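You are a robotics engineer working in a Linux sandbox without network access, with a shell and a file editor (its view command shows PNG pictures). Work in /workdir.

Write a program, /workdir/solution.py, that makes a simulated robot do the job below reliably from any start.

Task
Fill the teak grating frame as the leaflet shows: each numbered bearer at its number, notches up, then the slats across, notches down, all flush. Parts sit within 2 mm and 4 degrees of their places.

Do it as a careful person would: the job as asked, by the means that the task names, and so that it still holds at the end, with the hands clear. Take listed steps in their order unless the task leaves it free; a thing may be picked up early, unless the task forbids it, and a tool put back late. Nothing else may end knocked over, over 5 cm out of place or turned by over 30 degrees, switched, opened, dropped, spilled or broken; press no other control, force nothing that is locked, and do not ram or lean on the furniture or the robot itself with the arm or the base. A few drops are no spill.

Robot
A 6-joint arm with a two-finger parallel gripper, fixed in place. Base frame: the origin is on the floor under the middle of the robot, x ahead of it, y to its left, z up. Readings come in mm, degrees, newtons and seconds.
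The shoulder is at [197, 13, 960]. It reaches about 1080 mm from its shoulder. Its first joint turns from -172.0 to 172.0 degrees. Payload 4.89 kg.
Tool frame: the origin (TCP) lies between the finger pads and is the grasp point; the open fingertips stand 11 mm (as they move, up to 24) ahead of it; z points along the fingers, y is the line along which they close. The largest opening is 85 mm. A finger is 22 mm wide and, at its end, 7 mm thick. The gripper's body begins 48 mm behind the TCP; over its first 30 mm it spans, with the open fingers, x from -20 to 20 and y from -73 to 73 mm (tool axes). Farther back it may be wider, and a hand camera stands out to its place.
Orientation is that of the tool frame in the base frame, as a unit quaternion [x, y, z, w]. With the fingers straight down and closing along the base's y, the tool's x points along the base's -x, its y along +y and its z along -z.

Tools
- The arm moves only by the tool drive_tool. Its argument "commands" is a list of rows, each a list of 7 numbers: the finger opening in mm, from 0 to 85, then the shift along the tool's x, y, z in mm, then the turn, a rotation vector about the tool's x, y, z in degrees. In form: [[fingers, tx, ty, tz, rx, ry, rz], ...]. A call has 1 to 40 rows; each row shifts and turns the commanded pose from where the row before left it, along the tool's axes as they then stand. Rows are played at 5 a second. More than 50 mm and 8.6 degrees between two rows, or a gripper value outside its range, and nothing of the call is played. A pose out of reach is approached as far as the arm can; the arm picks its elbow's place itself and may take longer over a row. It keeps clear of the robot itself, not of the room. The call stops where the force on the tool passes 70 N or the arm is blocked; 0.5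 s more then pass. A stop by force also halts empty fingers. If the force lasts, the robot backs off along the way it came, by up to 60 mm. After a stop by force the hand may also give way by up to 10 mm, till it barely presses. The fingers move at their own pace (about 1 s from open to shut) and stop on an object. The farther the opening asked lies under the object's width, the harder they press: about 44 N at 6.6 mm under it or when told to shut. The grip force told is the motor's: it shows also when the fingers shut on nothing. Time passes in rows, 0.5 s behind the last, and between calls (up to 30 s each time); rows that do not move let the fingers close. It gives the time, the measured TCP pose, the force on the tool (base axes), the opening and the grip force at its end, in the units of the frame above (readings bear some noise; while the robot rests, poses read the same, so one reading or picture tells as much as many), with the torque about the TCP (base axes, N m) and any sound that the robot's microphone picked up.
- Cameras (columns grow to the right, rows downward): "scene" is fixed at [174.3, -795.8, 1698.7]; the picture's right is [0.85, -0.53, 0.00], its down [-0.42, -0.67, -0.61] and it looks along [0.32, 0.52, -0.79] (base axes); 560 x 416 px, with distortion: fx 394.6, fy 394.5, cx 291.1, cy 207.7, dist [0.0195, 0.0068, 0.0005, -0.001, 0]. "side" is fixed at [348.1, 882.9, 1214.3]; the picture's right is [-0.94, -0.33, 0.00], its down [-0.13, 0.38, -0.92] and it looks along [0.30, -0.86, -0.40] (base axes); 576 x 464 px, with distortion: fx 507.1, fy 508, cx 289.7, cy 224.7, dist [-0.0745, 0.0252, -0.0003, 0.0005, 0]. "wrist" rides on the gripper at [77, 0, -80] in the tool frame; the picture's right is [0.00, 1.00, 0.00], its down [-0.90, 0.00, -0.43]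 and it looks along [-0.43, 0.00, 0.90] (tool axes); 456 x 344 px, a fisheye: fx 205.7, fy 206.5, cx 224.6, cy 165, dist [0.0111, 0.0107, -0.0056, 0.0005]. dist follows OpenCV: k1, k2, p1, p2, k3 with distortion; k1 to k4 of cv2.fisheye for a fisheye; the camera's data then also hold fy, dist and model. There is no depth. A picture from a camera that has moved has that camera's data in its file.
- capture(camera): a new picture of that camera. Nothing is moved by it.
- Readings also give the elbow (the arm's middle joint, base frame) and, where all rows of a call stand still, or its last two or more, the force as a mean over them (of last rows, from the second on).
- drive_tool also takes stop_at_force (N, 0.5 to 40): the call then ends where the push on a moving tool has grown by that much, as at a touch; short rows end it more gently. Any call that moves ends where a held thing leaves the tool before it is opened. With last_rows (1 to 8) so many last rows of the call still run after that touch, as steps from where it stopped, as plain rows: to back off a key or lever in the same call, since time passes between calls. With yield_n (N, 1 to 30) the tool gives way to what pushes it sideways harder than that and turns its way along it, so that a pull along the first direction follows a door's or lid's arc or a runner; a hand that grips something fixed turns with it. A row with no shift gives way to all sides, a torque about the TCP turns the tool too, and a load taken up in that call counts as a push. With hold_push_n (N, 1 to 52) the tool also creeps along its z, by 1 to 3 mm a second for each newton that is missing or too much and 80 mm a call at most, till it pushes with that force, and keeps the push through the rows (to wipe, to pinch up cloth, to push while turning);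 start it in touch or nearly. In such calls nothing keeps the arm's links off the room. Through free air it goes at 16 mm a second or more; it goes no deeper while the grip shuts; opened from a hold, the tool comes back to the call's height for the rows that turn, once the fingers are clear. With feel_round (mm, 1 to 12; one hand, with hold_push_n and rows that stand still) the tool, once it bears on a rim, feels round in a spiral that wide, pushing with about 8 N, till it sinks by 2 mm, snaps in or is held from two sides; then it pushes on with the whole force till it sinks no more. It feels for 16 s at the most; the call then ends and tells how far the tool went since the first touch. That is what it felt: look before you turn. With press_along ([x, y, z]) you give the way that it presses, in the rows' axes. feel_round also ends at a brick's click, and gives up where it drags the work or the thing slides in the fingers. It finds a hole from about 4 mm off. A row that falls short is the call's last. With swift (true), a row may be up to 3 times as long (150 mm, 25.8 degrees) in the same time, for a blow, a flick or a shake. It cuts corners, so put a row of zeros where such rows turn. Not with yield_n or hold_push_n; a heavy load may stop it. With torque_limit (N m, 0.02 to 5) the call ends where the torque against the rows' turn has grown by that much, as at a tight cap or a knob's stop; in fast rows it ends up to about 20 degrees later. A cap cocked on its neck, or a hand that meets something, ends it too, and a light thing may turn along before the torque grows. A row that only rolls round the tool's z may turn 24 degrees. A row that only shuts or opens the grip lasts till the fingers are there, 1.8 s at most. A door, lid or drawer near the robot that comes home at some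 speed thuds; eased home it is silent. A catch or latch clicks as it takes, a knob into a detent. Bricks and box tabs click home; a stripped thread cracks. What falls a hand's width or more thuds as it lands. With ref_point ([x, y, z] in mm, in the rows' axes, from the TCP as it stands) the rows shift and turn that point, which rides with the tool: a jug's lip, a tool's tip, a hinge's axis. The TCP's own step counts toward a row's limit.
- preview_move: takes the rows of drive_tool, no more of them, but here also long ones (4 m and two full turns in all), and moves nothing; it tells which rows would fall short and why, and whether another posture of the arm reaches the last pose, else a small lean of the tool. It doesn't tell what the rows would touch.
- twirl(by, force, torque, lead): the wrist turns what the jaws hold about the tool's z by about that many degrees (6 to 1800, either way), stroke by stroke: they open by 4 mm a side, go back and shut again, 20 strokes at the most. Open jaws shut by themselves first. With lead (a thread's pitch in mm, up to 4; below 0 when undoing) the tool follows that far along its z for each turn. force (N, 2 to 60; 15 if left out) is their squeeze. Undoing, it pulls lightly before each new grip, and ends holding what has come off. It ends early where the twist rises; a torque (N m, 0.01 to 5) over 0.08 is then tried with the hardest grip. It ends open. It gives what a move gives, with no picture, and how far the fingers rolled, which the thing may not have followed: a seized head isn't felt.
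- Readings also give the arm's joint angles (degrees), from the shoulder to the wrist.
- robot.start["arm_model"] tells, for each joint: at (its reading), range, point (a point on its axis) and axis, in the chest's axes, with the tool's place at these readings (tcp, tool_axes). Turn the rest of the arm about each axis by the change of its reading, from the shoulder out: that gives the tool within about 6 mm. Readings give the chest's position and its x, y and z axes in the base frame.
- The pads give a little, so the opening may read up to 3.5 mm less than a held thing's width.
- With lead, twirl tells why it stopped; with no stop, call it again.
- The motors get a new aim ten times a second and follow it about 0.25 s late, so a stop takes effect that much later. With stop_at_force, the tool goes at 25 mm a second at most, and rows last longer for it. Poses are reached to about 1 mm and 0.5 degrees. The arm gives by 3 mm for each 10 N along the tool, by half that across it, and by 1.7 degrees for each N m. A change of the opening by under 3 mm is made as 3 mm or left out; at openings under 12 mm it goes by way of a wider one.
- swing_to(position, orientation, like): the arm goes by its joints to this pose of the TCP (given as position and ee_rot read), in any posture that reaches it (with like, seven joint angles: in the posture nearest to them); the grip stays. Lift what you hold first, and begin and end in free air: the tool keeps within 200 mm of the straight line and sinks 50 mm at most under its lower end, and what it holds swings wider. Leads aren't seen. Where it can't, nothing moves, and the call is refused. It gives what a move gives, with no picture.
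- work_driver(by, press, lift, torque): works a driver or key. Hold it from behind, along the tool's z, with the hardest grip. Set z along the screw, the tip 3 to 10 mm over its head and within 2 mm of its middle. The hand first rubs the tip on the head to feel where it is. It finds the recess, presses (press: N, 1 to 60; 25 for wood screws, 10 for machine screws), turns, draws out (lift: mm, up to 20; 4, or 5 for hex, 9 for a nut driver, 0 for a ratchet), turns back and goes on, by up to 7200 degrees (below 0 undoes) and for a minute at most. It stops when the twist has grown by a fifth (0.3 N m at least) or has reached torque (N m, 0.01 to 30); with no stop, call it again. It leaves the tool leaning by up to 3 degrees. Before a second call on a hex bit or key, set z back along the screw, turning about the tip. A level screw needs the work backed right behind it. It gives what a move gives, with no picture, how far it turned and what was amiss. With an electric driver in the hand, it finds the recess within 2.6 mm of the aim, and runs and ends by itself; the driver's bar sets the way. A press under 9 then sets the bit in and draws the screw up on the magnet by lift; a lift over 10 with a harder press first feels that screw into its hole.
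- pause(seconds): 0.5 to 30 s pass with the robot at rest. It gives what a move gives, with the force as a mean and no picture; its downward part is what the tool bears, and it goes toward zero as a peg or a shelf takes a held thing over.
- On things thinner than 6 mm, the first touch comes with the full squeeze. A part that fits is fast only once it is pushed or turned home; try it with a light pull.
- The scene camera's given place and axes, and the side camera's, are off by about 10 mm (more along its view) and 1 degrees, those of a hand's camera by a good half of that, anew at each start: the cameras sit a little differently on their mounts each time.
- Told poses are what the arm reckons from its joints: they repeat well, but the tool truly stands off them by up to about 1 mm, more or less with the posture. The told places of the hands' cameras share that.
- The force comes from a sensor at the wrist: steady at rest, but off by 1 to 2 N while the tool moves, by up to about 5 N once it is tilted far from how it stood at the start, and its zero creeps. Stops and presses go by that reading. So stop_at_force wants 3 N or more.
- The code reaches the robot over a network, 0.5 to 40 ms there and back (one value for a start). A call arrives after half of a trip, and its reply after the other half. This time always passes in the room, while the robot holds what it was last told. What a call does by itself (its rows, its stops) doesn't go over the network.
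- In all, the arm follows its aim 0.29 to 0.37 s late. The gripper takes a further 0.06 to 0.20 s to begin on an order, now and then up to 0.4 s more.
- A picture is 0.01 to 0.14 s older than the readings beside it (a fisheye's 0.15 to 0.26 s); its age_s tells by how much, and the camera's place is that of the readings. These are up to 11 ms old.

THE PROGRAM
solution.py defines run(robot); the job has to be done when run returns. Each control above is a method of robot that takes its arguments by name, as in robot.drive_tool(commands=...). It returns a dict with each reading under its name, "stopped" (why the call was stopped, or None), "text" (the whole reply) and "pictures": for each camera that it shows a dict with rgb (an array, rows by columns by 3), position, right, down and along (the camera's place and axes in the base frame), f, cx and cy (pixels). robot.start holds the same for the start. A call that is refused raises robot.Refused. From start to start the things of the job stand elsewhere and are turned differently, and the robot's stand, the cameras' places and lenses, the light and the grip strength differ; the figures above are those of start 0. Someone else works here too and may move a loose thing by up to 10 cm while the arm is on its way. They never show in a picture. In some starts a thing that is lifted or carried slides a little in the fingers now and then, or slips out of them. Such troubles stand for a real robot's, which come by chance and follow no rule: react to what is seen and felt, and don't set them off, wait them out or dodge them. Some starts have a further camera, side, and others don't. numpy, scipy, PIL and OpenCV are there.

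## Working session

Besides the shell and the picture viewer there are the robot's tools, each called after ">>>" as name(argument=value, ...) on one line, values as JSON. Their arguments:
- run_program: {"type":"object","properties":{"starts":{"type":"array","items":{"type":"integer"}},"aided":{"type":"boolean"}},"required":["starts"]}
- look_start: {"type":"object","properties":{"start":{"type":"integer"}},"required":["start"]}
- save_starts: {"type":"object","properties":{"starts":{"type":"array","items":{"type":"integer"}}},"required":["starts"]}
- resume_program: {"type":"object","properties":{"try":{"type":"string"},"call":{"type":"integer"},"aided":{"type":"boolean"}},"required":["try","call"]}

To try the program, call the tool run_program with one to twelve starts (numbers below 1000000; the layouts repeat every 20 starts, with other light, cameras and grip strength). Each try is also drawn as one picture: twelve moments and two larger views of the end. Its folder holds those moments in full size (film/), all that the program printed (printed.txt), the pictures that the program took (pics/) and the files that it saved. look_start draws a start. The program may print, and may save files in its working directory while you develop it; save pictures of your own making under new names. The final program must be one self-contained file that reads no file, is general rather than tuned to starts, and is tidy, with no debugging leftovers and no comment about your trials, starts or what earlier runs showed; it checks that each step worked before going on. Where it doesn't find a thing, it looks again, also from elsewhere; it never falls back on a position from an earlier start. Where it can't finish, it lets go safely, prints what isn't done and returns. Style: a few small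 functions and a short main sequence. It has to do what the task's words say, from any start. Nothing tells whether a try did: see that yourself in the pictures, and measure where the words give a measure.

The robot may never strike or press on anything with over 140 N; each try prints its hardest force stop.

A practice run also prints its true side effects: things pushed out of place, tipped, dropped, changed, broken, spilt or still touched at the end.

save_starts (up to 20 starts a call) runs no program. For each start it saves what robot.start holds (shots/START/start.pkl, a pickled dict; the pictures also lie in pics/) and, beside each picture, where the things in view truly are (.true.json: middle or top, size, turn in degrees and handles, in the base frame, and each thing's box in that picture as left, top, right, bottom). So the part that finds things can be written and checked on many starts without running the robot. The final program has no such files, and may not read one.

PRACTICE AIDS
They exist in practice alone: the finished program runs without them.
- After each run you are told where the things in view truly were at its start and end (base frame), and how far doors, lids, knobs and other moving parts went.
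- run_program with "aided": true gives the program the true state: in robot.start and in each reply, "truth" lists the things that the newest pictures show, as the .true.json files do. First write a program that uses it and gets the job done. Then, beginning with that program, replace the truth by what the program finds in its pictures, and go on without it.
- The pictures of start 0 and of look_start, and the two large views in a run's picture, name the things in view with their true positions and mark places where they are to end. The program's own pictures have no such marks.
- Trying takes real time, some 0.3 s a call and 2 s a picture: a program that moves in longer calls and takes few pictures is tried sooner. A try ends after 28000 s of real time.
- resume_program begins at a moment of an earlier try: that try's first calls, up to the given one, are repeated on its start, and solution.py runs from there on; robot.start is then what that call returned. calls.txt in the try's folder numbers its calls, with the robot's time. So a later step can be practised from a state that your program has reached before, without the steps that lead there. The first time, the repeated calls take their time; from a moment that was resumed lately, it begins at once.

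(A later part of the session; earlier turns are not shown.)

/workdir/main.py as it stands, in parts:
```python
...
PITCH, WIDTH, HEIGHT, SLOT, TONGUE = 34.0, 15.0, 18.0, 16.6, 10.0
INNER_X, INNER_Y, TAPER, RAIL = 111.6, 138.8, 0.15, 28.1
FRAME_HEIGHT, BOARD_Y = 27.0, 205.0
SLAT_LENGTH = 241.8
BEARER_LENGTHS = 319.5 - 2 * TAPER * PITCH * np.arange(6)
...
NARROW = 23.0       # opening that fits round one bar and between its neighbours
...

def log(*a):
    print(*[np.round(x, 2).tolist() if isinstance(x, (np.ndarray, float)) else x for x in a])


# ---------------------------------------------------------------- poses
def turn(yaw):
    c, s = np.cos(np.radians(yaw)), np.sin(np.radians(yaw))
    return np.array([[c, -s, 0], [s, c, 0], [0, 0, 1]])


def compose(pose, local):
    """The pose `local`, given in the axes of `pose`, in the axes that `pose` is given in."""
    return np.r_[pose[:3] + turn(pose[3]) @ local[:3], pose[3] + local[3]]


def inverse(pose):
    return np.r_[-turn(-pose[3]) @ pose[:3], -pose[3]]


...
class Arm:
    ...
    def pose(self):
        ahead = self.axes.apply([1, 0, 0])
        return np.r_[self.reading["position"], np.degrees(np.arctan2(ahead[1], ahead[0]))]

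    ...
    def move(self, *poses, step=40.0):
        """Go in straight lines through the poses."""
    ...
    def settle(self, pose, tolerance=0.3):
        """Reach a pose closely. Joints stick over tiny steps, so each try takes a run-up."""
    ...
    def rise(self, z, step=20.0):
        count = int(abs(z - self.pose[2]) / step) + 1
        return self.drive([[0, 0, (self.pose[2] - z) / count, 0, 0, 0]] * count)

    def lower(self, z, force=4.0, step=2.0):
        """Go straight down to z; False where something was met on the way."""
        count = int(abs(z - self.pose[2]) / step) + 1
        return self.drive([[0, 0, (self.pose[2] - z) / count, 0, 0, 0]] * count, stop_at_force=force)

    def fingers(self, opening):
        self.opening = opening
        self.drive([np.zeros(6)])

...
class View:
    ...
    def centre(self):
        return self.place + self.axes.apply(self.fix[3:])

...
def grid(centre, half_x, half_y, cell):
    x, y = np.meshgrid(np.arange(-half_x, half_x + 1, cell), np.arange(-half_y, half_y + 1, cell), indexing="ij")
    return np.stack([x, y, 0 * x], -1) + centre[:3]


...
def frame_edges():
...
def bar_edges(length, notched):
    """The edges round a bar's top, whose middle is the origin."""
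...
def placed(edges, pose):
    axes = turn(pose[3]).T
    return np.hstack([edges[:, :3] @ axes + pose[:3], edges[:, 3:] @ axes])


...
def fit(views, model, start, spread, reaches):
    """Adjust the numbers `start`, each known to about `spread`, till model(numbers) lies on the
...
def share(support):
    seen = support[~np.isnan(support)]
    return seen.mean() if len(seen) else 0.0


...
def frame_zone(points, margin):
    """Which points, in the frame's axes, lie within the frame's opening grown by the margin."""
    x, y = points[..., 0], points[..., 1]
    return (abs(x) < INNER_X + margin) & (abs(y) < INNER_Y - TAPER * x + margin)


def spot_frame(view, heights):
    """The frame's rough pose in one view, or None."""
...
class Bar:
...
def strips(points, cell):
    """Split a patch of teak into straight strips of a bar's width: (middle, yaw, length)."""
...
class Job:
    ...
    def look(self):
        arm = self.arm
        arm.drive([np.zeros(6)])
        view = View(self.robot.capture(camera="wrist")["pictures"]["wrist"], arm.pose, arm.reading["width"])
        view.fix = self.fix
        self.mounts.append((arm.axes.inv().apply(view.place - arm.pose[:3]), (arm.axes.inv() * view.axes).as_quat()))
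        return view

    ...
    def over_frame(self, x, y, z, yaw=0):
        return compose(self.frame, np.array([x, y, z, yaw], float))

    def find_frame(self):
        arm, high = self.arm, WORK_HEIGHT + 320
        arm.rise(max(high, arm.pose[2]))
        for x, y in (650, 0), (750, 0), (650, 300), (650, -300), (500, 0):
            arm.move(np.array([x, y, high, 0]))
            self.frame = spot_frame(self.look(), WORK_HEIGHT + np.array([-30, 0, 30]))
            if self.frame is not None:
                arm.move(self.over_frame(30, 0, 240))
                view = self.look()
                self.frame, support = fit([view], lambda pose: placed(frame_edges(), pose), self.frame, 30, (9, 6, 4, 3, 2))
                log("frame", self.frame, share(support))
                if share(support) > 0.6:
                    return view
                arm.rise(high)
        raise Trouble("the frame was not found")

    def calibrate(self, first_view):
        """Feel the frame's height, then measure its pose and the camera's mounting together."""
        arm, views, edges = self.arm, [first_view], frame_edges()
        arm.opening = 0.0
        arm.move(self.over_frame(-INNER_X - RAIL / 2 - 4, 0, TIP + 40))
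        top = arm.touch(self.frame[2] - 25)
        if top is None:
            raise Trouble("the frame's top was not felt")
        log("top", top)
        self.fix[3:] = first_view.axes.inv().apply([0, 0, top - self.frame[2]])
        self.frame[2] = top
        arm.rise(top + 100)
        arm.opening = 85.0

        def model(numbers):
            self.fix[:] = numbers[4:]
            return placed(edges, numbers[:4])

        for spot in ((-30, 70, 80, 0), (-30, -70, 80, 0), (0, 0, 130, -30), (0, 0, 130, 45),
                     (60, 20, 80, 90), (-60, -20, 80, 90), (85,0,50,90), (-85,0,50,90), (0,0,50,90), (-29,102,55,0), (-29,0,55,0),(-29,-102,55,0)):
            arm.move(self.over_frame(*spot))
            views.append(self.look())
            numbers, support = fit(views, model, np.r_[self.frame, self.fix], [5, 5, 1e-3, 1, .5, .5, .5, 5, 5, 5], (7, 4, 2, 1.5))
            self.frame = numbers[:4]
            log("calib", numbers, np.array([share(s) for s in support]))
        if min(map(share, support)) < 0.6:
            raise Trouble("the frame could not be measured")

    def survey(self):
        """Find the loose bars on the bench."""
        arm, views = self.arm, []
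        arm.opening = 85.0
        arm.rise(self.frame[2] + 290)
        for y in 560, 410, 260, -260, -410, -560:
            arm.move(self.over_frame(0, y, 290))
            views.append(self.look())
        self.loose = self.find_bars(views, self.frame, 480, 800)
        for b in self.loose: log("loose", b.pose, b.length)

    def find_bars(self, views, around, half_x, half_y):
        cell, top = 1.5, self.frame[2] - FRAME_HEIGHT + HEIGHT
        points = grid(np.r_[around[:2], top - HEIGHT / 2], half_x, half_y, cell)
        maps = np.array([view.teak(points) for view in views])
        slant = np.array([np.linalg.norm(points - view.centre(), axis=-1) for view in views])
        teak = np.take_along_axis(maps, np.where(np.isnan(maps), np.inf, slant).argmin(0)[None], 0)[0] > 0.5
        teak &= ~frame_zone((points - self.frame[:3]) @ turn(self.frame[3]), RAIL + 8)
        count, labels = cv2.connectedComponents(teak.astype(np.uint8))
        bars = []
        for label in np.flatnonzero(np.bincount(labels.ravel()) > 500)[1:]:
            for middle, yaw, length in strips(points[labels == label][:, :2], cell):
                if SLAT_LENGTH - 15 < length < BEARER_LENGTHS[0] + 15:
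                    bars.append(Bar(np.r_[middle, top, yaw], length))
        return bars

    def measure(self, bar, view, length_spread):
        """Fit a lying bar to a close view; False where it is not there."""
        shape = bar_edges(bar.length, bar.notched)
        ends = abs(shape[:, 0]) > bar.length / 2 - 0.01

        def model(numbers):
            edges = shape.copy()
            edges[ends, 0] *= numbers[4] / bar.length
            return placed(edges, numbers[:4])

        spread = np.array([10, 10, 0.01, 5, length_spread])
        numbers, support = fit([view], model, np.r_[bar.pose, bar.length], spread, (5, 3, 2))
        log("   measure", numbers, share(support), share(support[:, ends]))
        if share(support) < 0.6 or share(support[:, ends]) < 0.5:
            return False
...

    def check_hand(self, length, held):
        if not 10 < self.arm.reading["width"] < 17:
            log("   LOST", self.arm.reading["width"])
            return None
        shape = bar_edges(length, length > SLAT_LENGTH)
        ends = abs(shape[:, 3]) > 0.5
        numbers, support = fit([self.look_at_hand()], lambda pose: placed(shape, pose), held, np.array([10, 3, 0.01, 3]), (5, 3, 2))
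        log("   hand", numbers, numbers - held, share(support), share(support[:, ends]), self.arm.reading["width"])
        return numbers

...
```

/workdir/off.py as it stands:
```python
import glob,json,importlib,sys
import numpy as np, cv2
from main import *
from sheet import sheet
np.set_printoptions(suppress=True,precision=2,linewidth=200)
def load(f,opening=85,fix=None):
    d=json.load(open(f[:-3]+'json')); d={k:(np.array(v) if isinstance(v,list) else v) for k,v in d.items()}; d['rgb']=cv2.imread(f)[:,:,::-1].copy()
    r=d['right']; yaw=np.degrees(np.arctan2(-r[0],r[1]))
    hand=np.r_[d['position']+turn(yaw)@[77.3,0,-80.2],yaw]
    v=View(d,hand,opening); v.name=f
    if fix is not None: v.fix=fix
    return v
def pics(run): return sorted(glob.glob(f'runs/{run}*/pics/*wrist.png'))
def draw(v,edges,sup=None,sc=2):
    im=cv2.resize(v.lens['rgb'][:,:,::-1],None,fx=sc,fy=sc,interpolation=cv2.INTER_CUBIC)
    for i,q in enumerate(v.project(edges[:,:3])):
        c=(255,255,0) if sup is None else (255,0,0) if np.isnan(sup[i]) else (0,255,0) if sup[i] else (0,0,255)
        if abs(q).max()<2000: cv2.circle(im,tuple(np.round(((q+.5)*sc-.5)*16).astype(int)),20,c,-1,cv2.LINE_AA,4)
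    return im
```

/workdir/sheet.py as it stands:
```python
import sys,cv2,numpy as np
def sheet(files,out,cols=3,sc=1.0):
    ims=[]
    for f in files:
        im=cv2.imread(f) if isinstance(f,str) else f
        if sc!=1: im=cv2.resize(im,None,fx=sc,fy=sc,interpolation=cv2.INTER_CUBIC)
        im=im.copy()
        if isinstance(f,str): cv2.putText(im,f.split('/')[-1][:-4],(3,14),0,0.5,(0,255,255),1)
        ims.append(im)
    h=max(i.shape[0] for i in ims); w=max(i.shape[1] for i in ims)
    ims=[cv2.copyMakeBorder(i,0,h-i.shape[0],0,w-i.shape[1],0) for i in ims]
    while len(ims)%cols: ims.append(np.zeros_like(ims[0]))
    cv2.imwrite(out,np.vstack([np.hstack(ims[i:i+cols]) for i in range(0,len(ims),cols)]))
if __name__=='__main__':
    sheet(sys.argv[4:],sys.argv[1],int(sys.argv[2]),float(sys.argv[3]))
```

View /workdir/v/a.png

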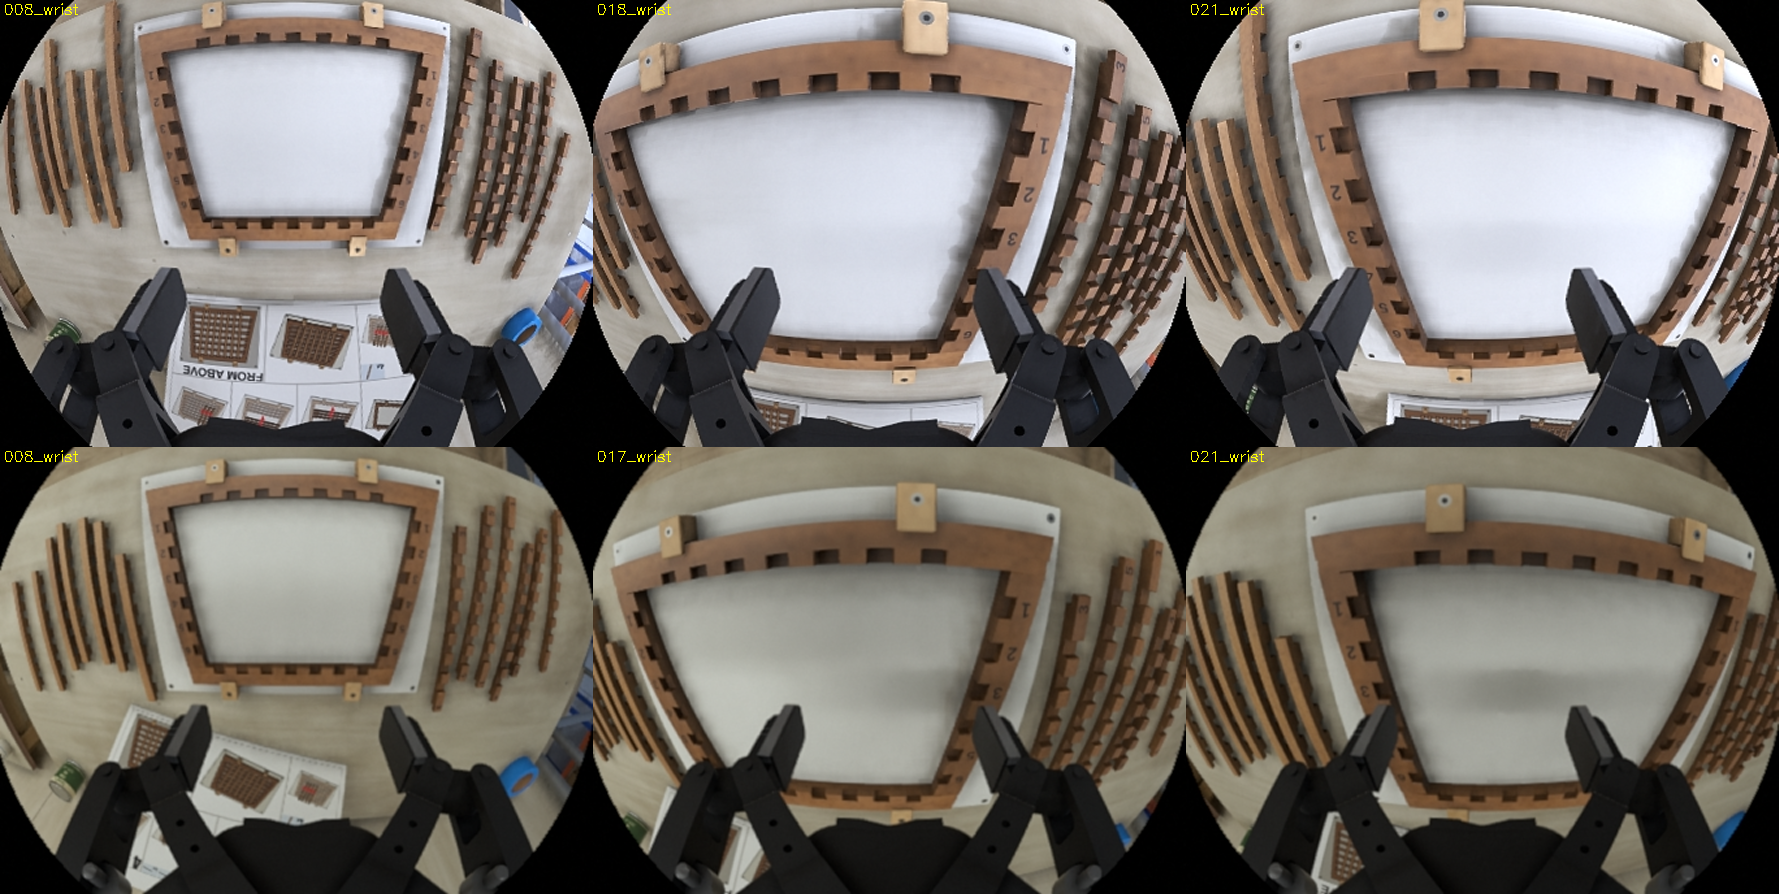

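```bash
cd /workdir && cat > t.py <<'E'
from off import *
import time
E=frame_edges()
for run in ['008_start0','008_start4','008_start6','008_start7','008_start11','008_start14']:
    P=sorted(glob.glob(f'runs/{run}/pics/*wrist.png'))
    t=time.time()
    p0=spot_frame(load(P[1]),765+np.array([-30,0,30]))
    print(time.time()-t)
    v=load(P[2])
    t=time.time()
    res=[]
    for dz in range(-36,37,12):
      for dx in (-8,0,8):
        p,s=fit([v],lambda pose:placed(E,pose),p0+[dx,0,dz,0],30,(9,6,4,3,2))
        res.append((share(s),dz,dx,p))
    print(run,time.time()-t, [round(r[0],2) for r in res]); print(max(res,key=lambda r:r[0]))
E
python3 t.py
```

```text
spot 0.72 [597.0, -107.3, 765.0, 0.0]
0.6022028923034668
008_start0 0.3722970485687256 [np.float64(0.61), np.float64(0.45), np.float64(0.54), np.float64(0.43), np.float64(0.46), np.float64(0.49), np.float64(0.53), np.float64(1.0), np.float64(0.73), np.float64(1.0), np.float64(1.0), np.float64(1.0), np.float64(0.6), np.float64(1.0), np.float64(1.0), np.float64(0.65), np.float64(1.0), np.float64(1.0), np.float64(0.5), np.float64(0.49), np.float64(0.54)]
(np.float64(1.0), -12, 0, array([ 596.47, -107.19,  774.25,    0.03]))
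spot 0.66 [696.1, 43.7, 765.0, 0.0]
0.5801348686218262
008_start4 0.3946530818939209 [np.float64(0.61), np.float64(0.49), np.float64(1.0), np.float64(0.55), np.float64(1.0), np.float64(1.0), np.float64(0.64), np.float64(1.0), np.float64(1.0), np.float64(0.67), np.float64(1.0), np.float64(1.0), np.float64(0.64), np.float64(0.49), np.float64(1.0), np.float64(0.57), np.float64(0.56), np.float64(1.0), np.float64(0.44), np.float64(0.45), np.float64(0.47)]
(np.float64(1.0), -36, 8, array([700.09,  45.07, 760.78,   0.38]))
spot 0.82 [649.1, -62.8, 765.0, 0.0]
0.5865962505340576
008_start6 0.33631229400634766 [np.float64(0.49), np.float64(0.52), np.float64(0.46), np.float64(0.5), np.float64(0.49), np.float64(0.54), np.float64(0.57), np.float64(1.0), np.float64(1.0), np.float64(0.59), np.float64(1.0), np.float64(1.0), np.float64(0.57), np.float64(0.38), np.float64(1.0), np.float64(0.49), np.float64(0.52), np.float64(0.51), np.float64(0.52), np.float64(0.42), np.float64(0.49)]
(np.float64(1.0), -12, 0, array([649.9 , -59.98, 769.  ,   0.09]))
spot 0.58 [748.6, 55.2, 765.0, 0.0]
0.5486955642700195
008_start7 0.3318617343902588 [np.float64(0.49), np.float64(0.57), np.float64(0.99), np.float64(0.63), np.float64(0.99), np.float64(0.99), np.float64(0.64), np.float64(0.99), np.float64(0.99), np.float64(0.64), np.float64(0.64), np.float64(0.99), np.float64(0.64), np.float64(0.43), np.float64(0.99), np.float64(0.4), np.float64(0.58), np.float64(0.39), np.float64(0.4), np.float64(0.28), np.float64(0.37)]
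(np.float64(0.9929577464788732), -36, 8, array([755.69,  53.49, 755.54,  -0.15]))
spot 0.77 [633.9, 4.2, 765.0, 0.0]
0.5561649799346924
008_start11 0.3300180435180664 [np.float64(0.44), np.float64(0.53), np.float64(0.35), np.float64(0.49), np.float64(1.0), np.float64(1.0), np.float64(0.66), np.float64(1.0), np.float64(1.0), np.float64(0.66), np.float64(1.0), np.float64(1.0), np.float64(0.65), np.float64(1.0), np.float64(1.0), np.float64(0.5), np.float64(0.57), np.float64(1.0), np.float64(0.51), np.float64(0.55), np.float64(0.52)]
(np.float64(1.0), -24, 0, array([636.25,   4.93, 765.91,  -0.34]))
spot 0.65 [744.4, 99.6, 765.0, 0.0]
0.5143635272979736
008_start14 0.2943873405456543 [np.float64(0.52), np.float64(0.52), np.float64(0.38), np.float64(0.58), np.float64(1.0), np.float64(1.0), np.float64(0.62), np.float64(1.0), np.float64(1.0), np.float64(0.63), np.float64(1.0), np.float64(1.0), np.float64(0.52), np.float64(0.51), np.float64(0.47), np.float64(0.47), np.float64(0.48), np.float64(0.49), np.float64(0.37), np.float64(0.35), np.float64(0.35)]
(np.float64(1.0), -24, 0, array([748.06, 102.81, 764.25,  -0.1 ]))
```

```bash
cd /workdir && python3 - <<'E'
import re
s=open('main.py').read()
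s=s.replace('''def log(*a):
    print(*[np.round(x, 2).tolist() if isinstance(x, (np.ndarray, float)) else x for x in a])
''','''def log(*a):
    with open("log.txt", "a") as f:
        print(*[np.round(x, 2).tolist() if isinstance(x, (np.ndarray, float)) else x for x in a], file=f)
''')
s=s.replace('''                self.frame, support = fit([view], lambda pose: placed(frame_edges(), pose), self.frame, 30, (9, 6, 4, 3, 2))
                log("frame", self.frame, share(support))
                if share(support) > 0.6:''','''                edges = frame_edges()
                fits = [fit([view], lambda pose: placed(edges, pose), self.frame + [x, 0, z, 0], 30, (9, 6, 4, 3, 2))
                        for x in (0, 8, -8, 16, -16) for z in range(-36, 37, 12)]
                self.frame, support = max(fits, key=lambda result: share(result[1]))
                log("frame", self.frame, share(support))
                if share(support) > 0.85:''')
s=s.replace('''(60, 20, 80, 90), (-60, -20, 80, 90), (85,0,50,90), (-85,0,50,90), (0,0,50,90), (-29,102,55,0), (-29,0,55,0),(-29,-102,55,0)):''','''(60, 20, 80, 90), (-60, -20, 80, 90), (0, 0, 50, 90), (-29, 0, 55, 0)):''')
open('main.py','w').write(s)
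E
cat > t.py <<'E'
from off import *
import time,re
for run in ['008_start0','008_start4','008_start6','008_start11','008_start14']:
    P=sorted(glob.glob(f'runs/{run}/pics/*wrist.png'))
    L=[l for l in open(f'runs/{run}/printed.txt') if l.startswith('calib')][-1]
    n=np.array(eval(L[6:L.index(']')+1]))
    class J(Job):
        def __init__(s): pass
    j=J(); j.frame=n[:4]; fix=n[4:]
    views=[load(p,85,fix) for p in P[-6:]]
    bars=j.find_bars(views,j.frame,480,800)
    st=run.split('start')[1]
    T=json.load(open(f'shots/{st}/pics/000_scene.true.json'))['things']
    out=[]
    for b in bars:
        t=min(T,key=lambda t:np.hypot(*(np.array(t['centre'][:2])-b.pose[:2])))
        tl=min([*BEARER_LENGTHS,SLAT_LENGTH],key=lambda l:abs(l-t['size'][0]))
        near=sorted(views,key=lambda v:abs(v.centre()[1]-b.pose[1]))[:1]
        l0=b.length
        shape = bar_edges(b.length, b.notched); ends = abs(shape[:, 0]) > b.length / 2 - 0.01
        def model(numbers):
            edges = shape.copy(); edges[ends, 0] *= numbers[4] / b.length
            return placed(edges, numbers[:4])
        nn,sup=fit(near,model,np.r_[b.pose,b.length],np.array([10,10,.01,5,10]),(4,3,2))
        out.append(f"{tl:.0f}:{l0-tl:+.1f}/{nn[4]-tl:+.1f}({share(sup):.2f})")
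    print(run,*out)
E
python3 t.py; rm -f log.txt
```

```text
008_start0 242:-0.1/-0.6(1.00) 242:-0.3/+0.4(1.00) 299:+6.2/-2.4(0.86) 268:+3.1/-1.8(0.96) 242:-0.2/+0.3(1.00) 242:+2.1/-0.8(1.00) 279:+3.3/-0.6(0.95) 242:-0.3/-0.0(1.00) 289:+3.8/+0.1(0.97) 242:+1.2/+0.2(1.00) 242:+1.2/-0.6(1.00) 320:+3.2/-2.1(0.97) 309:+4.3/-2.1(0.99)
008_start4 268:+3.9/-1.0(0.90) 242:+0.1/-0.4(0.98) 242:-0.2/+0.2(1.00) 242:+1.4/-0.8(1.00) 242:+1.3/+0.1(1.00) 299:+4.2/-1.4(0.78) 242:+0.1/-0.9(1.00) 242:-0.2/-0.6(1.00) 242:+3.2/-0.5(0.95) 289:+2.9/-1.5(1.00) 279:+3.3/-0.1(0.96) 309:+9.7/-1.3(0.96) 320:+3.0/-2.4(1.00)
008_start6 242:+1.7/+0.2(1.00) 299:+6.2/-0.8(0.97) 242:+1.3/+4.6(1.00) 320:+6.2/-0.2(0.99) 268:+3.4/-0.7(0.96) 242:+1.4/+0.2(1.00) 279:+3.5/-1.3(0.97) 309:+2.9/+0.0(0.97) 242:+1.2/-0.1(1.00) 242:+1.2/-1.0(0.98) 242:+2.1/+1.5(0.98) 242:+1.9/-0.0(1.00) 289:+3.8/-1.0(1.00)
008_start11 309:+6.2/-0.6(0.96) 242:-0.3/-0.5(1.00) 268:+3.5/-0.5(0.97) 242:-3.2/-1.0(1.00) 242:+2.1/+0.0(1.00) 299:+2.4/-1.1(1.00) 289:+3.6/-1.2(1.00) 242:+1.0/+0.2(1.00) 279:+3.4/+0.1(0.96) 242:+0.6/-0.1(1.00) 242:-1.8/+1.2(1.00) 320:+4.6/-1.9(1.00) 242:+2.6/-0.3(1.00)
008_start14 279:+3.6/+0.0(0.97) 242:+1.2/-0.9(1.00) 299:+4.5/-0.6(0.74) 320:+4.6/-2.7(0.99) 268:+3.7/-0.5(0.94) 309:+4.1/-0.9(0.88) 242:+1.3/-0.4(1.00) 242:+1.2/+0.6(1.00) 242:+1.5/+0.8(0.98) 242:+3.6/-0.3(0.92) 289:+2.5/-0.3(0.97) 242:+1.2/+0.2(1.00) 242:+4.3/+4.3(0.97)
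```

```bash
cd /workdir && python3 - <<'E'
s=open('main.py').read()
s=s.replace('''                    bars.append(Bar(np.r_[middle, top, yaw], length))
''','''                    bars.append(Bar(np.r_[middle, top, yaw], length))
                    self.measure(bars[-1], min(views, key=lambda view: abs(view.centre()[1] - middle[1])), 10)
''')
open('main.py','w').write(s)
E
cp main.py solution.py
```

```text
(no output)
```

>>> run_program(starts=[7])

```text
start 7: the program ran to its end; ended at 171 s after 138 calls; force stops 0; side effects: none; picture: runs/009_start7/film.png
truly, at the start (base frame, mm): grating bearer middle [747.0, 378.0, 749.0], turned 1.0 degrees; grating bearer middle [726.0, 527.0, 749.0], turned 10.0 degrees; grating bearer middle [802.0, 292.0, 749.0], turned 4.0 degrees; grating bearer middle [794.0, 429.0, 749.0], turned 0.0 degrees; grating bearer middle [752.0, 333.0, 749.0], turned 0.0 degrees; grating bearer middle [752.0, 462.0, 749.0], turned 0.0 degrees; grating slat middle [813.0, -190.0, 749.0], turned 2.0 degrees; grating slat middle [758.0, -230.0, 749.0], turned 0.0 degrees; grating slat middle [745.0, -262.0, 749.0], turned 1.0 degrees; grating slat middle [741.0, -315.0, 749.0], turned 1.0 degrees; grating slat middle [758.0, -350.0, 749.0], turned 0.0 degrees; grating slat middle [806.0, -412.0, 749.0], turned -3.0 degrees; grating slat middle [813.0, -497.0, 749.0], turned 174.0 degrees
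truly, at the end (base frame, mm): grating bearer middle [747.0, 378.0, 749.0], turned 1.0 degrees; grating bearer middle [726.0, 527.0, 749.0], turned 10.0 degrees; grating bearer middle [802.0, 292.0, 749.0], turned 4.0 degrees; grating bearer middle [794.0, 429.0, 749.0], turned 0.0 degrees; grating bearer middle [752.0, 333.0, 749.0], turned 0.0 degrees; grating bearer middle [752.0, 462.0, 749.0], turned 0.0 degrees; grating slat middle [813.0, -190.0, 749.0], turned 2.0 degrees; grating slat middle [758.0, -230.0, 749.0], turned 0.0 degrees; grating slat middle [745.0, -262.0, 749.0], turned 1.0 degrees; grating slat middle [741.0, -315.0, 749.0], turned 1.0 degrees; grating slat middle [758.0, -350.0, 749.0], turned 0.0 degrees; grating slat middle [806.0, -412.0, 749.0], turned -3.0 degrees; grating slat middle [813.0, -497.0, 749.0], turned 174.0 degrees
Not done: bearer 1 is not in
```

```bash
cd /workdir && grep -v loose runs/009_start7/log.txt | cut -c1-150 | tail -45
```

```text
bearer 1 66.0
   measure [746.43, 377.88, 758.2, 0.72, 318.39] 1.0 1.0
   measure [747.3, 377.88, 758.2, 0.67, 319.5] 0.82 0.0
RETRY
   measure [725.39, 526.26, 758.2, 10.48, 308.46] 0.96 1.0
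   measure [746.3, 377.19, 758.2, 0.65, 318.07] 1.0 1.0
   measure [751.71, 331.89, 758.2, -0.26, 277.84] 0.99 1.0
   measure [751.89, 461.32, 758.2, -0.26, 268.72] 0.98 1.0
   measure [759.89, -657.27, 758.2, 0.06, 233.84] 0.85 0.67
   measure [758.58, -351.89, 758.2, 0.16, 241.08] 1.0 1.0
   measure [793.61, 429.29, 758.2, 0.48, 288.79] 1.0 1.0
   measure [801.92, 291.43, 758.2, 3.6, 297.77] 0.99 1.0
   measure [806.87, -413.35, 758.2, -2.51, 239.47] 1.0 1.0
   measure [813.46, -498.23, 758.2, -5.9, 241.6] 0.97 1.0
   measure [813.72, -191.61, 758.2, 2.08, 242.85] 1.0 1.0
bearer 1 99.7
   measure [746.99, 377.87, 758.2, 0.67, 318.48] 0.99 1.0
   measure [747.0, 378.05, 758.2, 0.65, 319.5] 0.86 0.0
RETRY
   measure [725.52, 526.2, 758.2, 10.41, 308.49] 0.99 1.0
   measure [746.23, 377.3, 758.2, 0.55, 318.0] 0.97 1.0
   measure [752.16, 331.68, 758.2, -0.07, 278.53] 1.0 1.0
   measure [752.16, 460.95, 758.2, -0.14, 268.63] 1.0 1.0
   measure [770.15, -657.06, 758.2, 0.1, 254.56] 0.64 1.0
   measure [757.96, -351.91, 758.2, -0.01, 240.69] 1.0 1.0
   measure [793.83, 429.16, 758.2, 0.37, 288.39] 1.0 1.0
   measure [802.49, 291.43, 758.2, 3.63, 284.3] 0.92 0.5
   measure [806.58, -413.68, 758.2, -2.7, 239.34] 1.0 1.0
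   measure [812.86, -498.09, 758.2, -5.93, 241.5] 1.0 1.0
   measure [813.34, -191.7, 758.2, 2.09, 239.83] 1.0 1.0
bearer 1 133.4
   measure [746.81, 377.53, 758.2, 0.67, 318.99] 0.98 1.0
   measure [747.32, 377.98, 758.2, 0.65, 319.5] 0.85 0.0
RETRY
   measure [725.46, 526.23, 758.2, 10.38, 308.62] 0.95 1.0
   measure [746.38, 377.42, 758.2, 0.6, 318.01] 1.0 1.0
   measure [752.01, 331.98, 758.2, -0.21, 277.75] 0.99 1.0
   measure [759.35, 461.11, 758.2, -0.25, 253.11] 0.82 1.0
   measure [772.25, -655.97, 758.2, 0.09, 255.92] 0.68 1.0
   measure [758.14, -351.77, 758.2, 0.09, 241.19] 1.0 1.0
   measure [801.95, 291.62, 758.2, 3.72, 297.94] 0.96 1.0
   measure [792.76, 429.03, 758.2, 0.43, 271.72] 0.91 0.5
   measure [805.52, -413.29, 758.2, -2.58, 242.35] 1.0 1.0
   measure [813.99, -498.48, 758.2, -5.96, 240.72] 0.99 1.0
   measure [815.28, -191.46, 758.2, 2.12, 240.85] 0.97 1.0
```

```bash
cd /workdir && cat > t.py <<'E'
from off import *
run='009_start7'
P=sorted(glob.glob(f'runs/{run}/pics/*wrist.png'))
print([p[-13:-10] for p in P])
L=[l for l in open(f'runs/{run}/log.txt') if l.startswith('calib')][-1]; print(L)
n=np.array(eval(L[6:L.index(']')+1]))
fix=n[4:]
views=[load(p,85,fix) for p in P[11:17]]
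cell, top = 1.5, n[2] - FRAME_HEIGHT + HEIGHT
points = grid(np.r_[n[:2], top - HEIGHT / 2], 300, 800, cell)
maps = np.array([view.teak(points) for view in views])
slant = np.array([np.linalg.norm(points - view.centre(), axis=-1) for view in views])
teak = np.take_along_axis(maps, np.where(np.isnan(maps), np.inf, slant).argmin(0)[None], 0)[0]
im=cv2.cvtColor((np.nan_to_num(teak,nan=0.2)*255).astype(np.uint8),cv2.COLOR_GRAY2BGR)
sheet(P[11:19],'v/b.png',4)
b=cv2.imread('v/b.png')
sheet([b,cv2.resize(im,None,fx=1.5,fy=1.5)],'v/a.png',1)
E
python3 t.py
```

```text
['000', '005', '008', '017', '021', '024', '028', '031', '035', '038', '042', '047', '050', '054', '058', '061', '065', '069', '072', '079', '082', '086', '090', '093', '097', '101', '104', '111', '114', '117', '121', '124', '127', '131', '134', '140', '144', '147', '151', '154', '157', '160']
calib [752.83, 49.27, 767.2, -0.01, -0.07, -0.46, -0.39, -0.69, 1.7, -11.48] [1.0, 1.0, 0.98, 1.0, 0.99, 0.99, 0.96, 0.85, 0.93]
```

View /workdir/v/a.png

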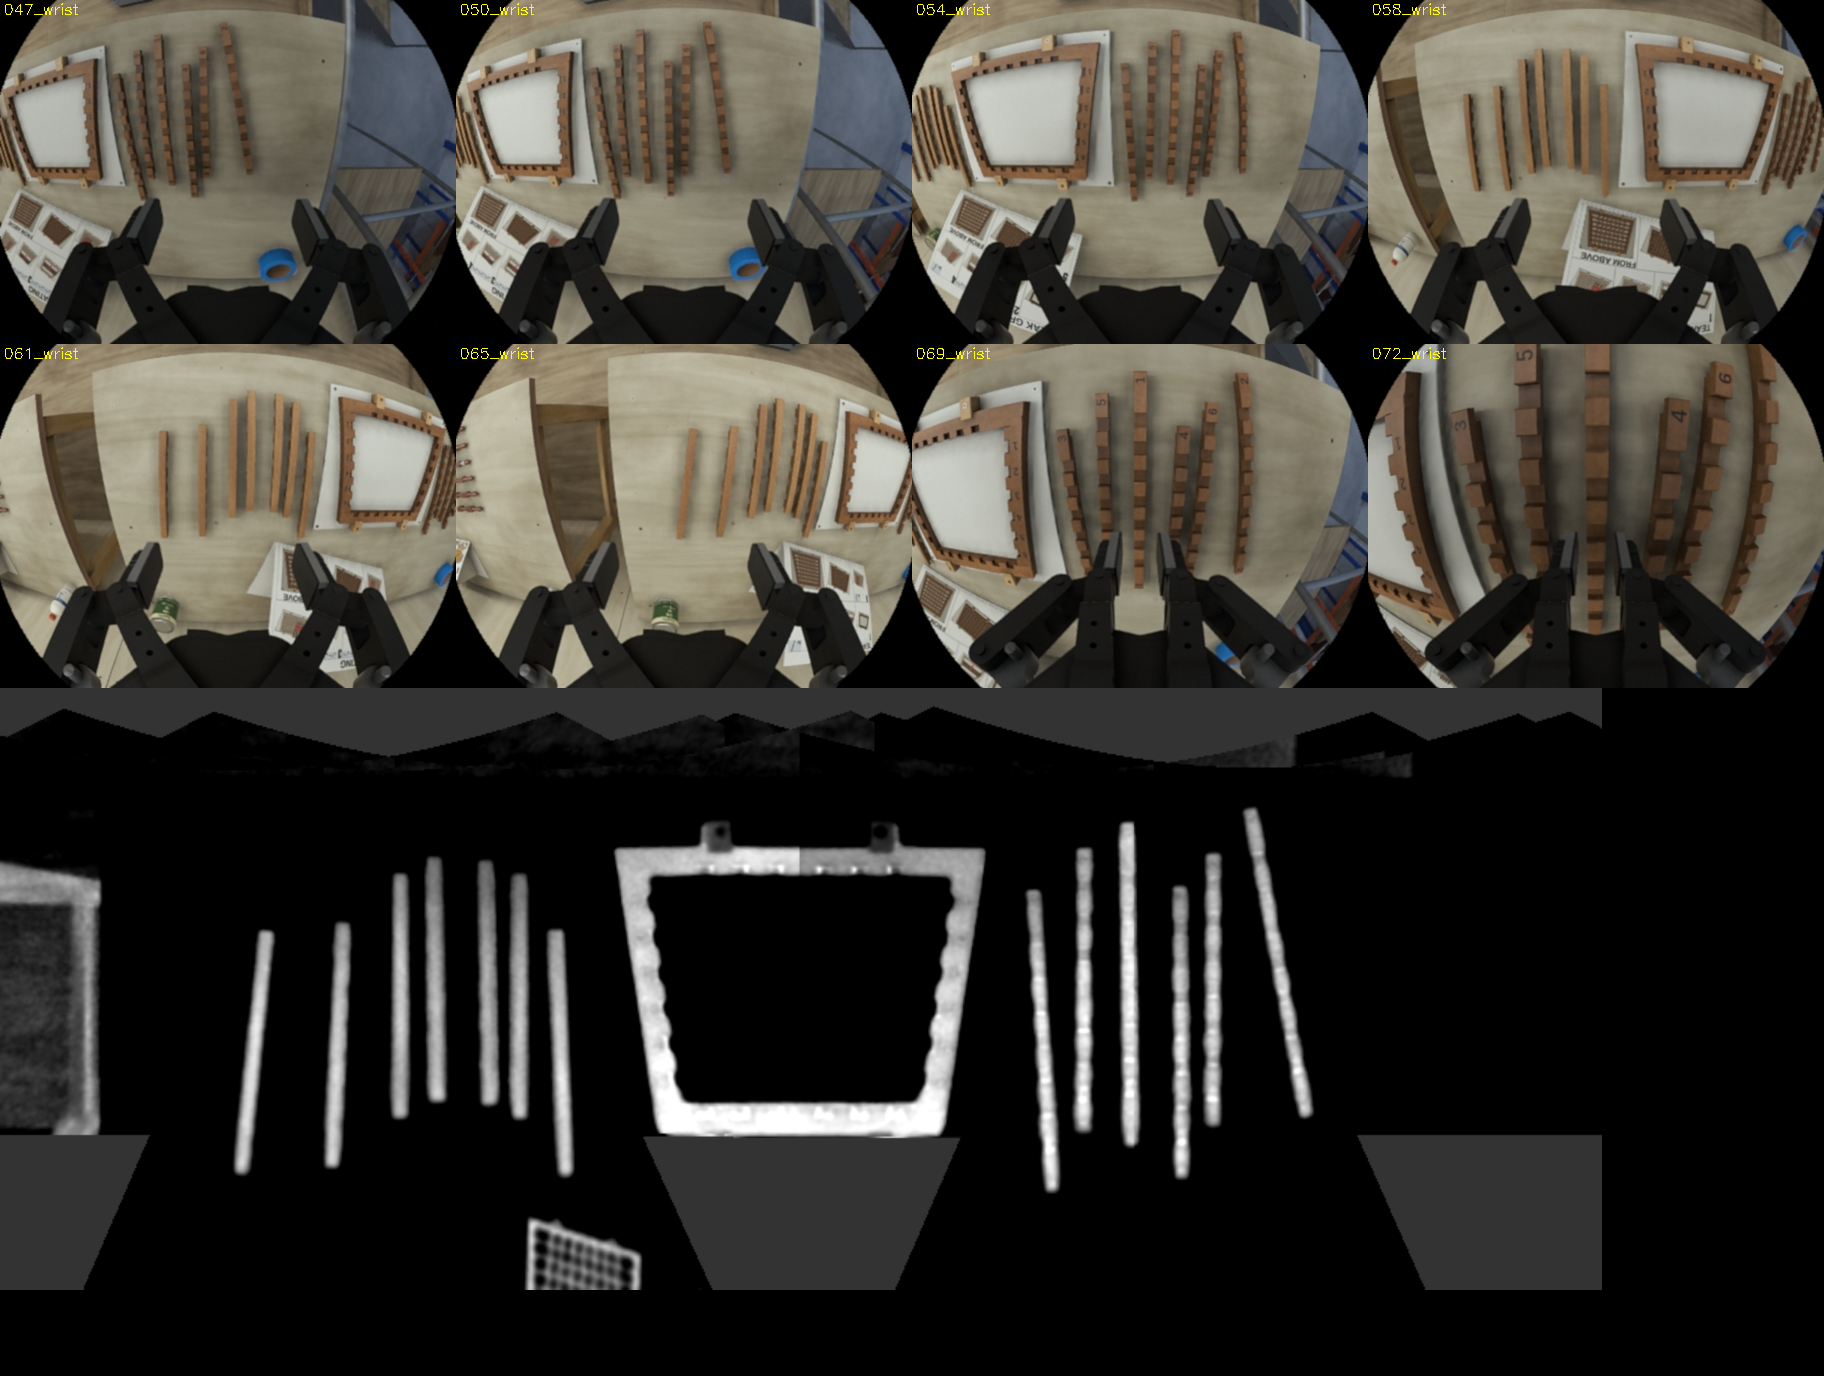

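```bash
cd /workdir && python3 - <<'E'
s=open('main.py').read()
a=s.index('    def survey(self):'); b=s.index('    def check_hand')
s=s[:a]+'''    def survey(self):
        """Find the loose bars on the bench."""
        arm, views = self.arm, []
        arm.opening = 85.0
        arm.rise(self.frame[2] + 290)
        for y in 560, 410, 260, -260, -410, -560:
            arm.move(self.over_frame(0, y, 290))
            views.append(self.look())
        self.loose = self.find_bars(views, self.frame, 480, 800)
        for b in self.loose: log("loose", b.pose, b.length)

    def find_bars(self, views, around, half_x, half_y):
        cell, top = 1.5, self.frame[2] - FRAME_HEIGHT + HEIGHT
        points = grid(np.r_[around[:2], top - HEIGHT / 2], half_x, half_y, cell)
        maps = np.array([view.teak(points) for view in views])
        slant = np.array([np.linalg.norm(points - view.centre(), axis=-1) for view in views])
        teak = np.take_along_axis(maps, np.where(np.isnan(maps), np.inf, slant).argmin(0)[None], 0)[0]
        teak = np.nan_to_num(teak).astype(np.float32)
        teak = teak > np.maximum(0.2, cv2.dilate(teak, np.ones((7, 7))) / 2)
        teak &= ~frame_zone((points - self.frame[:3]) @ turn(self.frame[3]), RAIL + 8)
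        count, labels = cv2.connectedComponents(teak.astype(np.uint8))
        bars = []
        for label in np.flatnonzero(np.bincount(labels.ravel()) > 500)[1:]:
            for middle, yaw, length in strips(points[labels == label][:, :2], cell):
                bar = Bar(np.r_[middle, top, yaw], length - 3)
                nearest = sorted(views, key=lambda view: abs(view.centre()[1] - middle[1]))[:1]
                if SLAT_LENGTH - 15 < length < BEARER_LENGTHS[0] + 15 and self.measure(bar, nearest, 10):
                    bars.append(bar)
        return bars

    def measure(self, bar, views, length_spread):
        """Fit a lying bar to the views; False where it is not there."""
        shape = bar_edges(bar.length, bar.notched)
        ends = abs(shape[:, 0]) > bar.length / 2 - 0.01

        def model(numbers):
            edges = shape.copy()
            edges[ends, 0] *= numbers[4] / bar.length
            return placed(edges, numbers[:4])

        spread = np.array([10, 10, 0.01, 5, length_spread])
        numbers, support = fit(views, model, np.r_[bar.pose, bar.length], spread, (5, 3, 2))
        if length_spread < 1: log("   measure", numbers, share(support), share(support[:, ends]))
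        if share(support) < 0.6:
            return False
        bar.pose, bar.length = numbers[:4], numbers[4]
        return True

    def pick(self, length, grip):
        """Take the loose bar of this length; its pose in the hand, or None."""
        arm = self.arm
        fitting = [bar for bar in self.loose if abs(bar.length - length) < (5 if length > SLAT_LENGTH else 12)]
        if not fitting:
            return None
        bar = min(fitting, key=lambda bar: abs(bar.pose[1] - self.frame[1]))
        self.loose = [other for other in self.loose if other is not bar]
        arm.opening = 85.0
        above = compose(bar.pose, np.array([-25, 0, 160, 0]))
        arm.move(np.r_[arm.pose[:2], above[2], arm.pose[3]], above)
        seen = self.find_bars([self.look()], bar.pose, 260, 260)
        seen = [other for other in seen if abs(other.length - length) < 4.5 and np.linalg.norm((other.pose - bar.pose)[:2]) < 15]
        if not seen:
            log("   not seen")
            return None
        log("   seen", seen[0].pose, seen[0].length, "was", bar.pose, bar.length)
        bar = seen[0]
        bar.length = length
        arm.opening = NARROW
        arm.move(compose(bar.pose, inverse(grip)) + [0, 0, 25, 0])
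        if not self.measure(bar, [self.look()], 0.01):
            return None
        target = compose(bar.pose, inverse(grip))
        arm.settle(target + [0, 0, 18, 0], 0.6)
        if not arm.lower(target[2], force=6, step=4):
            arm.rise(above[2])
            return None
        arm.fingers(0.0)
        held = compose(inverse(arm.pose), bar.pose) * [1, 0, 1, 0]
        log("   grip", arm.reading["width"], held)
        held = self.check_hand(length, held)
        arm.rise(self.frame[2] + 25 + HEIGHT - grip[2])
        return self.check_hand(length, held) if held is not None else None

'''+s[b:]
open('main.py','w').write(s)
E
cp main.py solution.py; head -c 1500 runs/009_start7/calls.txt | tail -c 600; grep -n -i "short\|reach" runs/009_start7/calls.txt | head
```

```text
drive_tool
47 60.5 s drive_tool
48 60.5 s capture
49 62.2 s drive_tool
50 63.2 s drive_tool
51 63.2 s capture
52 64.9 s drive_tool
53 66.0 s drive_tool
54 66.0 s capture
55 73.5 s drive_tool
56 74.6 s drive_tool
57 74.6 s capture
58 76.0 s drive_tool
59 77.1 s drive_tool
60 77.1 s capture
61 78.2 s drive_tool
62 78.2 s capture
63 81.8 s drive_tool
64 83.5 s drive_tool
65 84.6 s drive_tool
66 84.6 s capture
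67 85.8 s drive_tool
68 86.9 s drive_tool
69 86.9 s capture
70 88.7 s drive_tool
71 89.7 s drive_tool
72 89.7 s capture
73 93.4 s drive_tool
74 94.4 s drive_tool
75 94.4 s capture
76 96.1 s 
```

>>> run_program(starts=[7])

```text
start 7: the program ran to its end; ended at 620 s after 466 calls; force stops 0; side effects: none; picture: runs/010_start7/film.png
truly, at the start (base frame, mm): grating bearer middle [747.0, 378.0, 749.0], turned 1.0 degrees; grating bearer middle [726.0, 527.0, 749.0], turned 10.0 degrees; grating bearer middle [802.0, 292.0, 749.0], turned 4.0 degrees; grating bearer middle [794.0, 429.0, 749.0], turned 0.0 degrees; grating bearer middle [752.0, 333.0, 749.0], turned 0.0 degrees; grating bearer middle [752.0, 462.0, 749.0], turned 0.0 degrees; grating slat middle [813.0, -190.0, 749.0], turned 2.0 degrees; grating slat middle [758.0, -230.0, 749.0], turned 0.0 degrees; grating slat middle [745.0, -262.0, 749.0], turned 1.0 degrees; grating slat middle [741.0, -315.0, 749.0], turned 1.0 degrees; grating slat middle [758.0, -350.0, 749.0], turned 0.0 degrees; grating slat middle [806.0, -412.0, 749.0], turned -3.0 degrees; grating slat middle [813.0, -497.0, 749.0], turned 174.0 degrees
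truly, at the end (base frame, mm): grating bearer middle [667.0, 50.0, 758.0], turned 90.0 degrees; grating bearer middle [701.0, 50.0, 758.0], turned 90.0 degrees; grating bearer middle [735.0, 50.0, 758.0], turned 90.0 degrees; grating bearer middle [769.0, 50.0, 758.0], turned 90.0 degrees; grating bearer middle [803.0, 50.0, 758.0], turned 90.0 degrees; grating bearer middle [837.0, 50.0, 758.0], turned 90.0 degrees; grating slat middle [752.0, 152.0, 758.0], turned 0.0 degrees; grating slat middle [752.0, 117.0, 758.0], turned 0.0 degrees; grating slat middle [752.0, 84.0, 758.0], turned 0.0 degrees; grating slat middle [752.0, 50.0, 758.0], turned 0.0 degrees; grating slat middle [752.0, 16.0, 758.0], turned 0.0 degrees; grating slat middle [752.0, -18.0, 758.0], turned 0.0 degrees; grating slat middle [752.0, -52.0, 758.0], turned 180.0 degrees; leaflet middle [1108.0, -74.0, 873.0], turned -108.0 degrees
```

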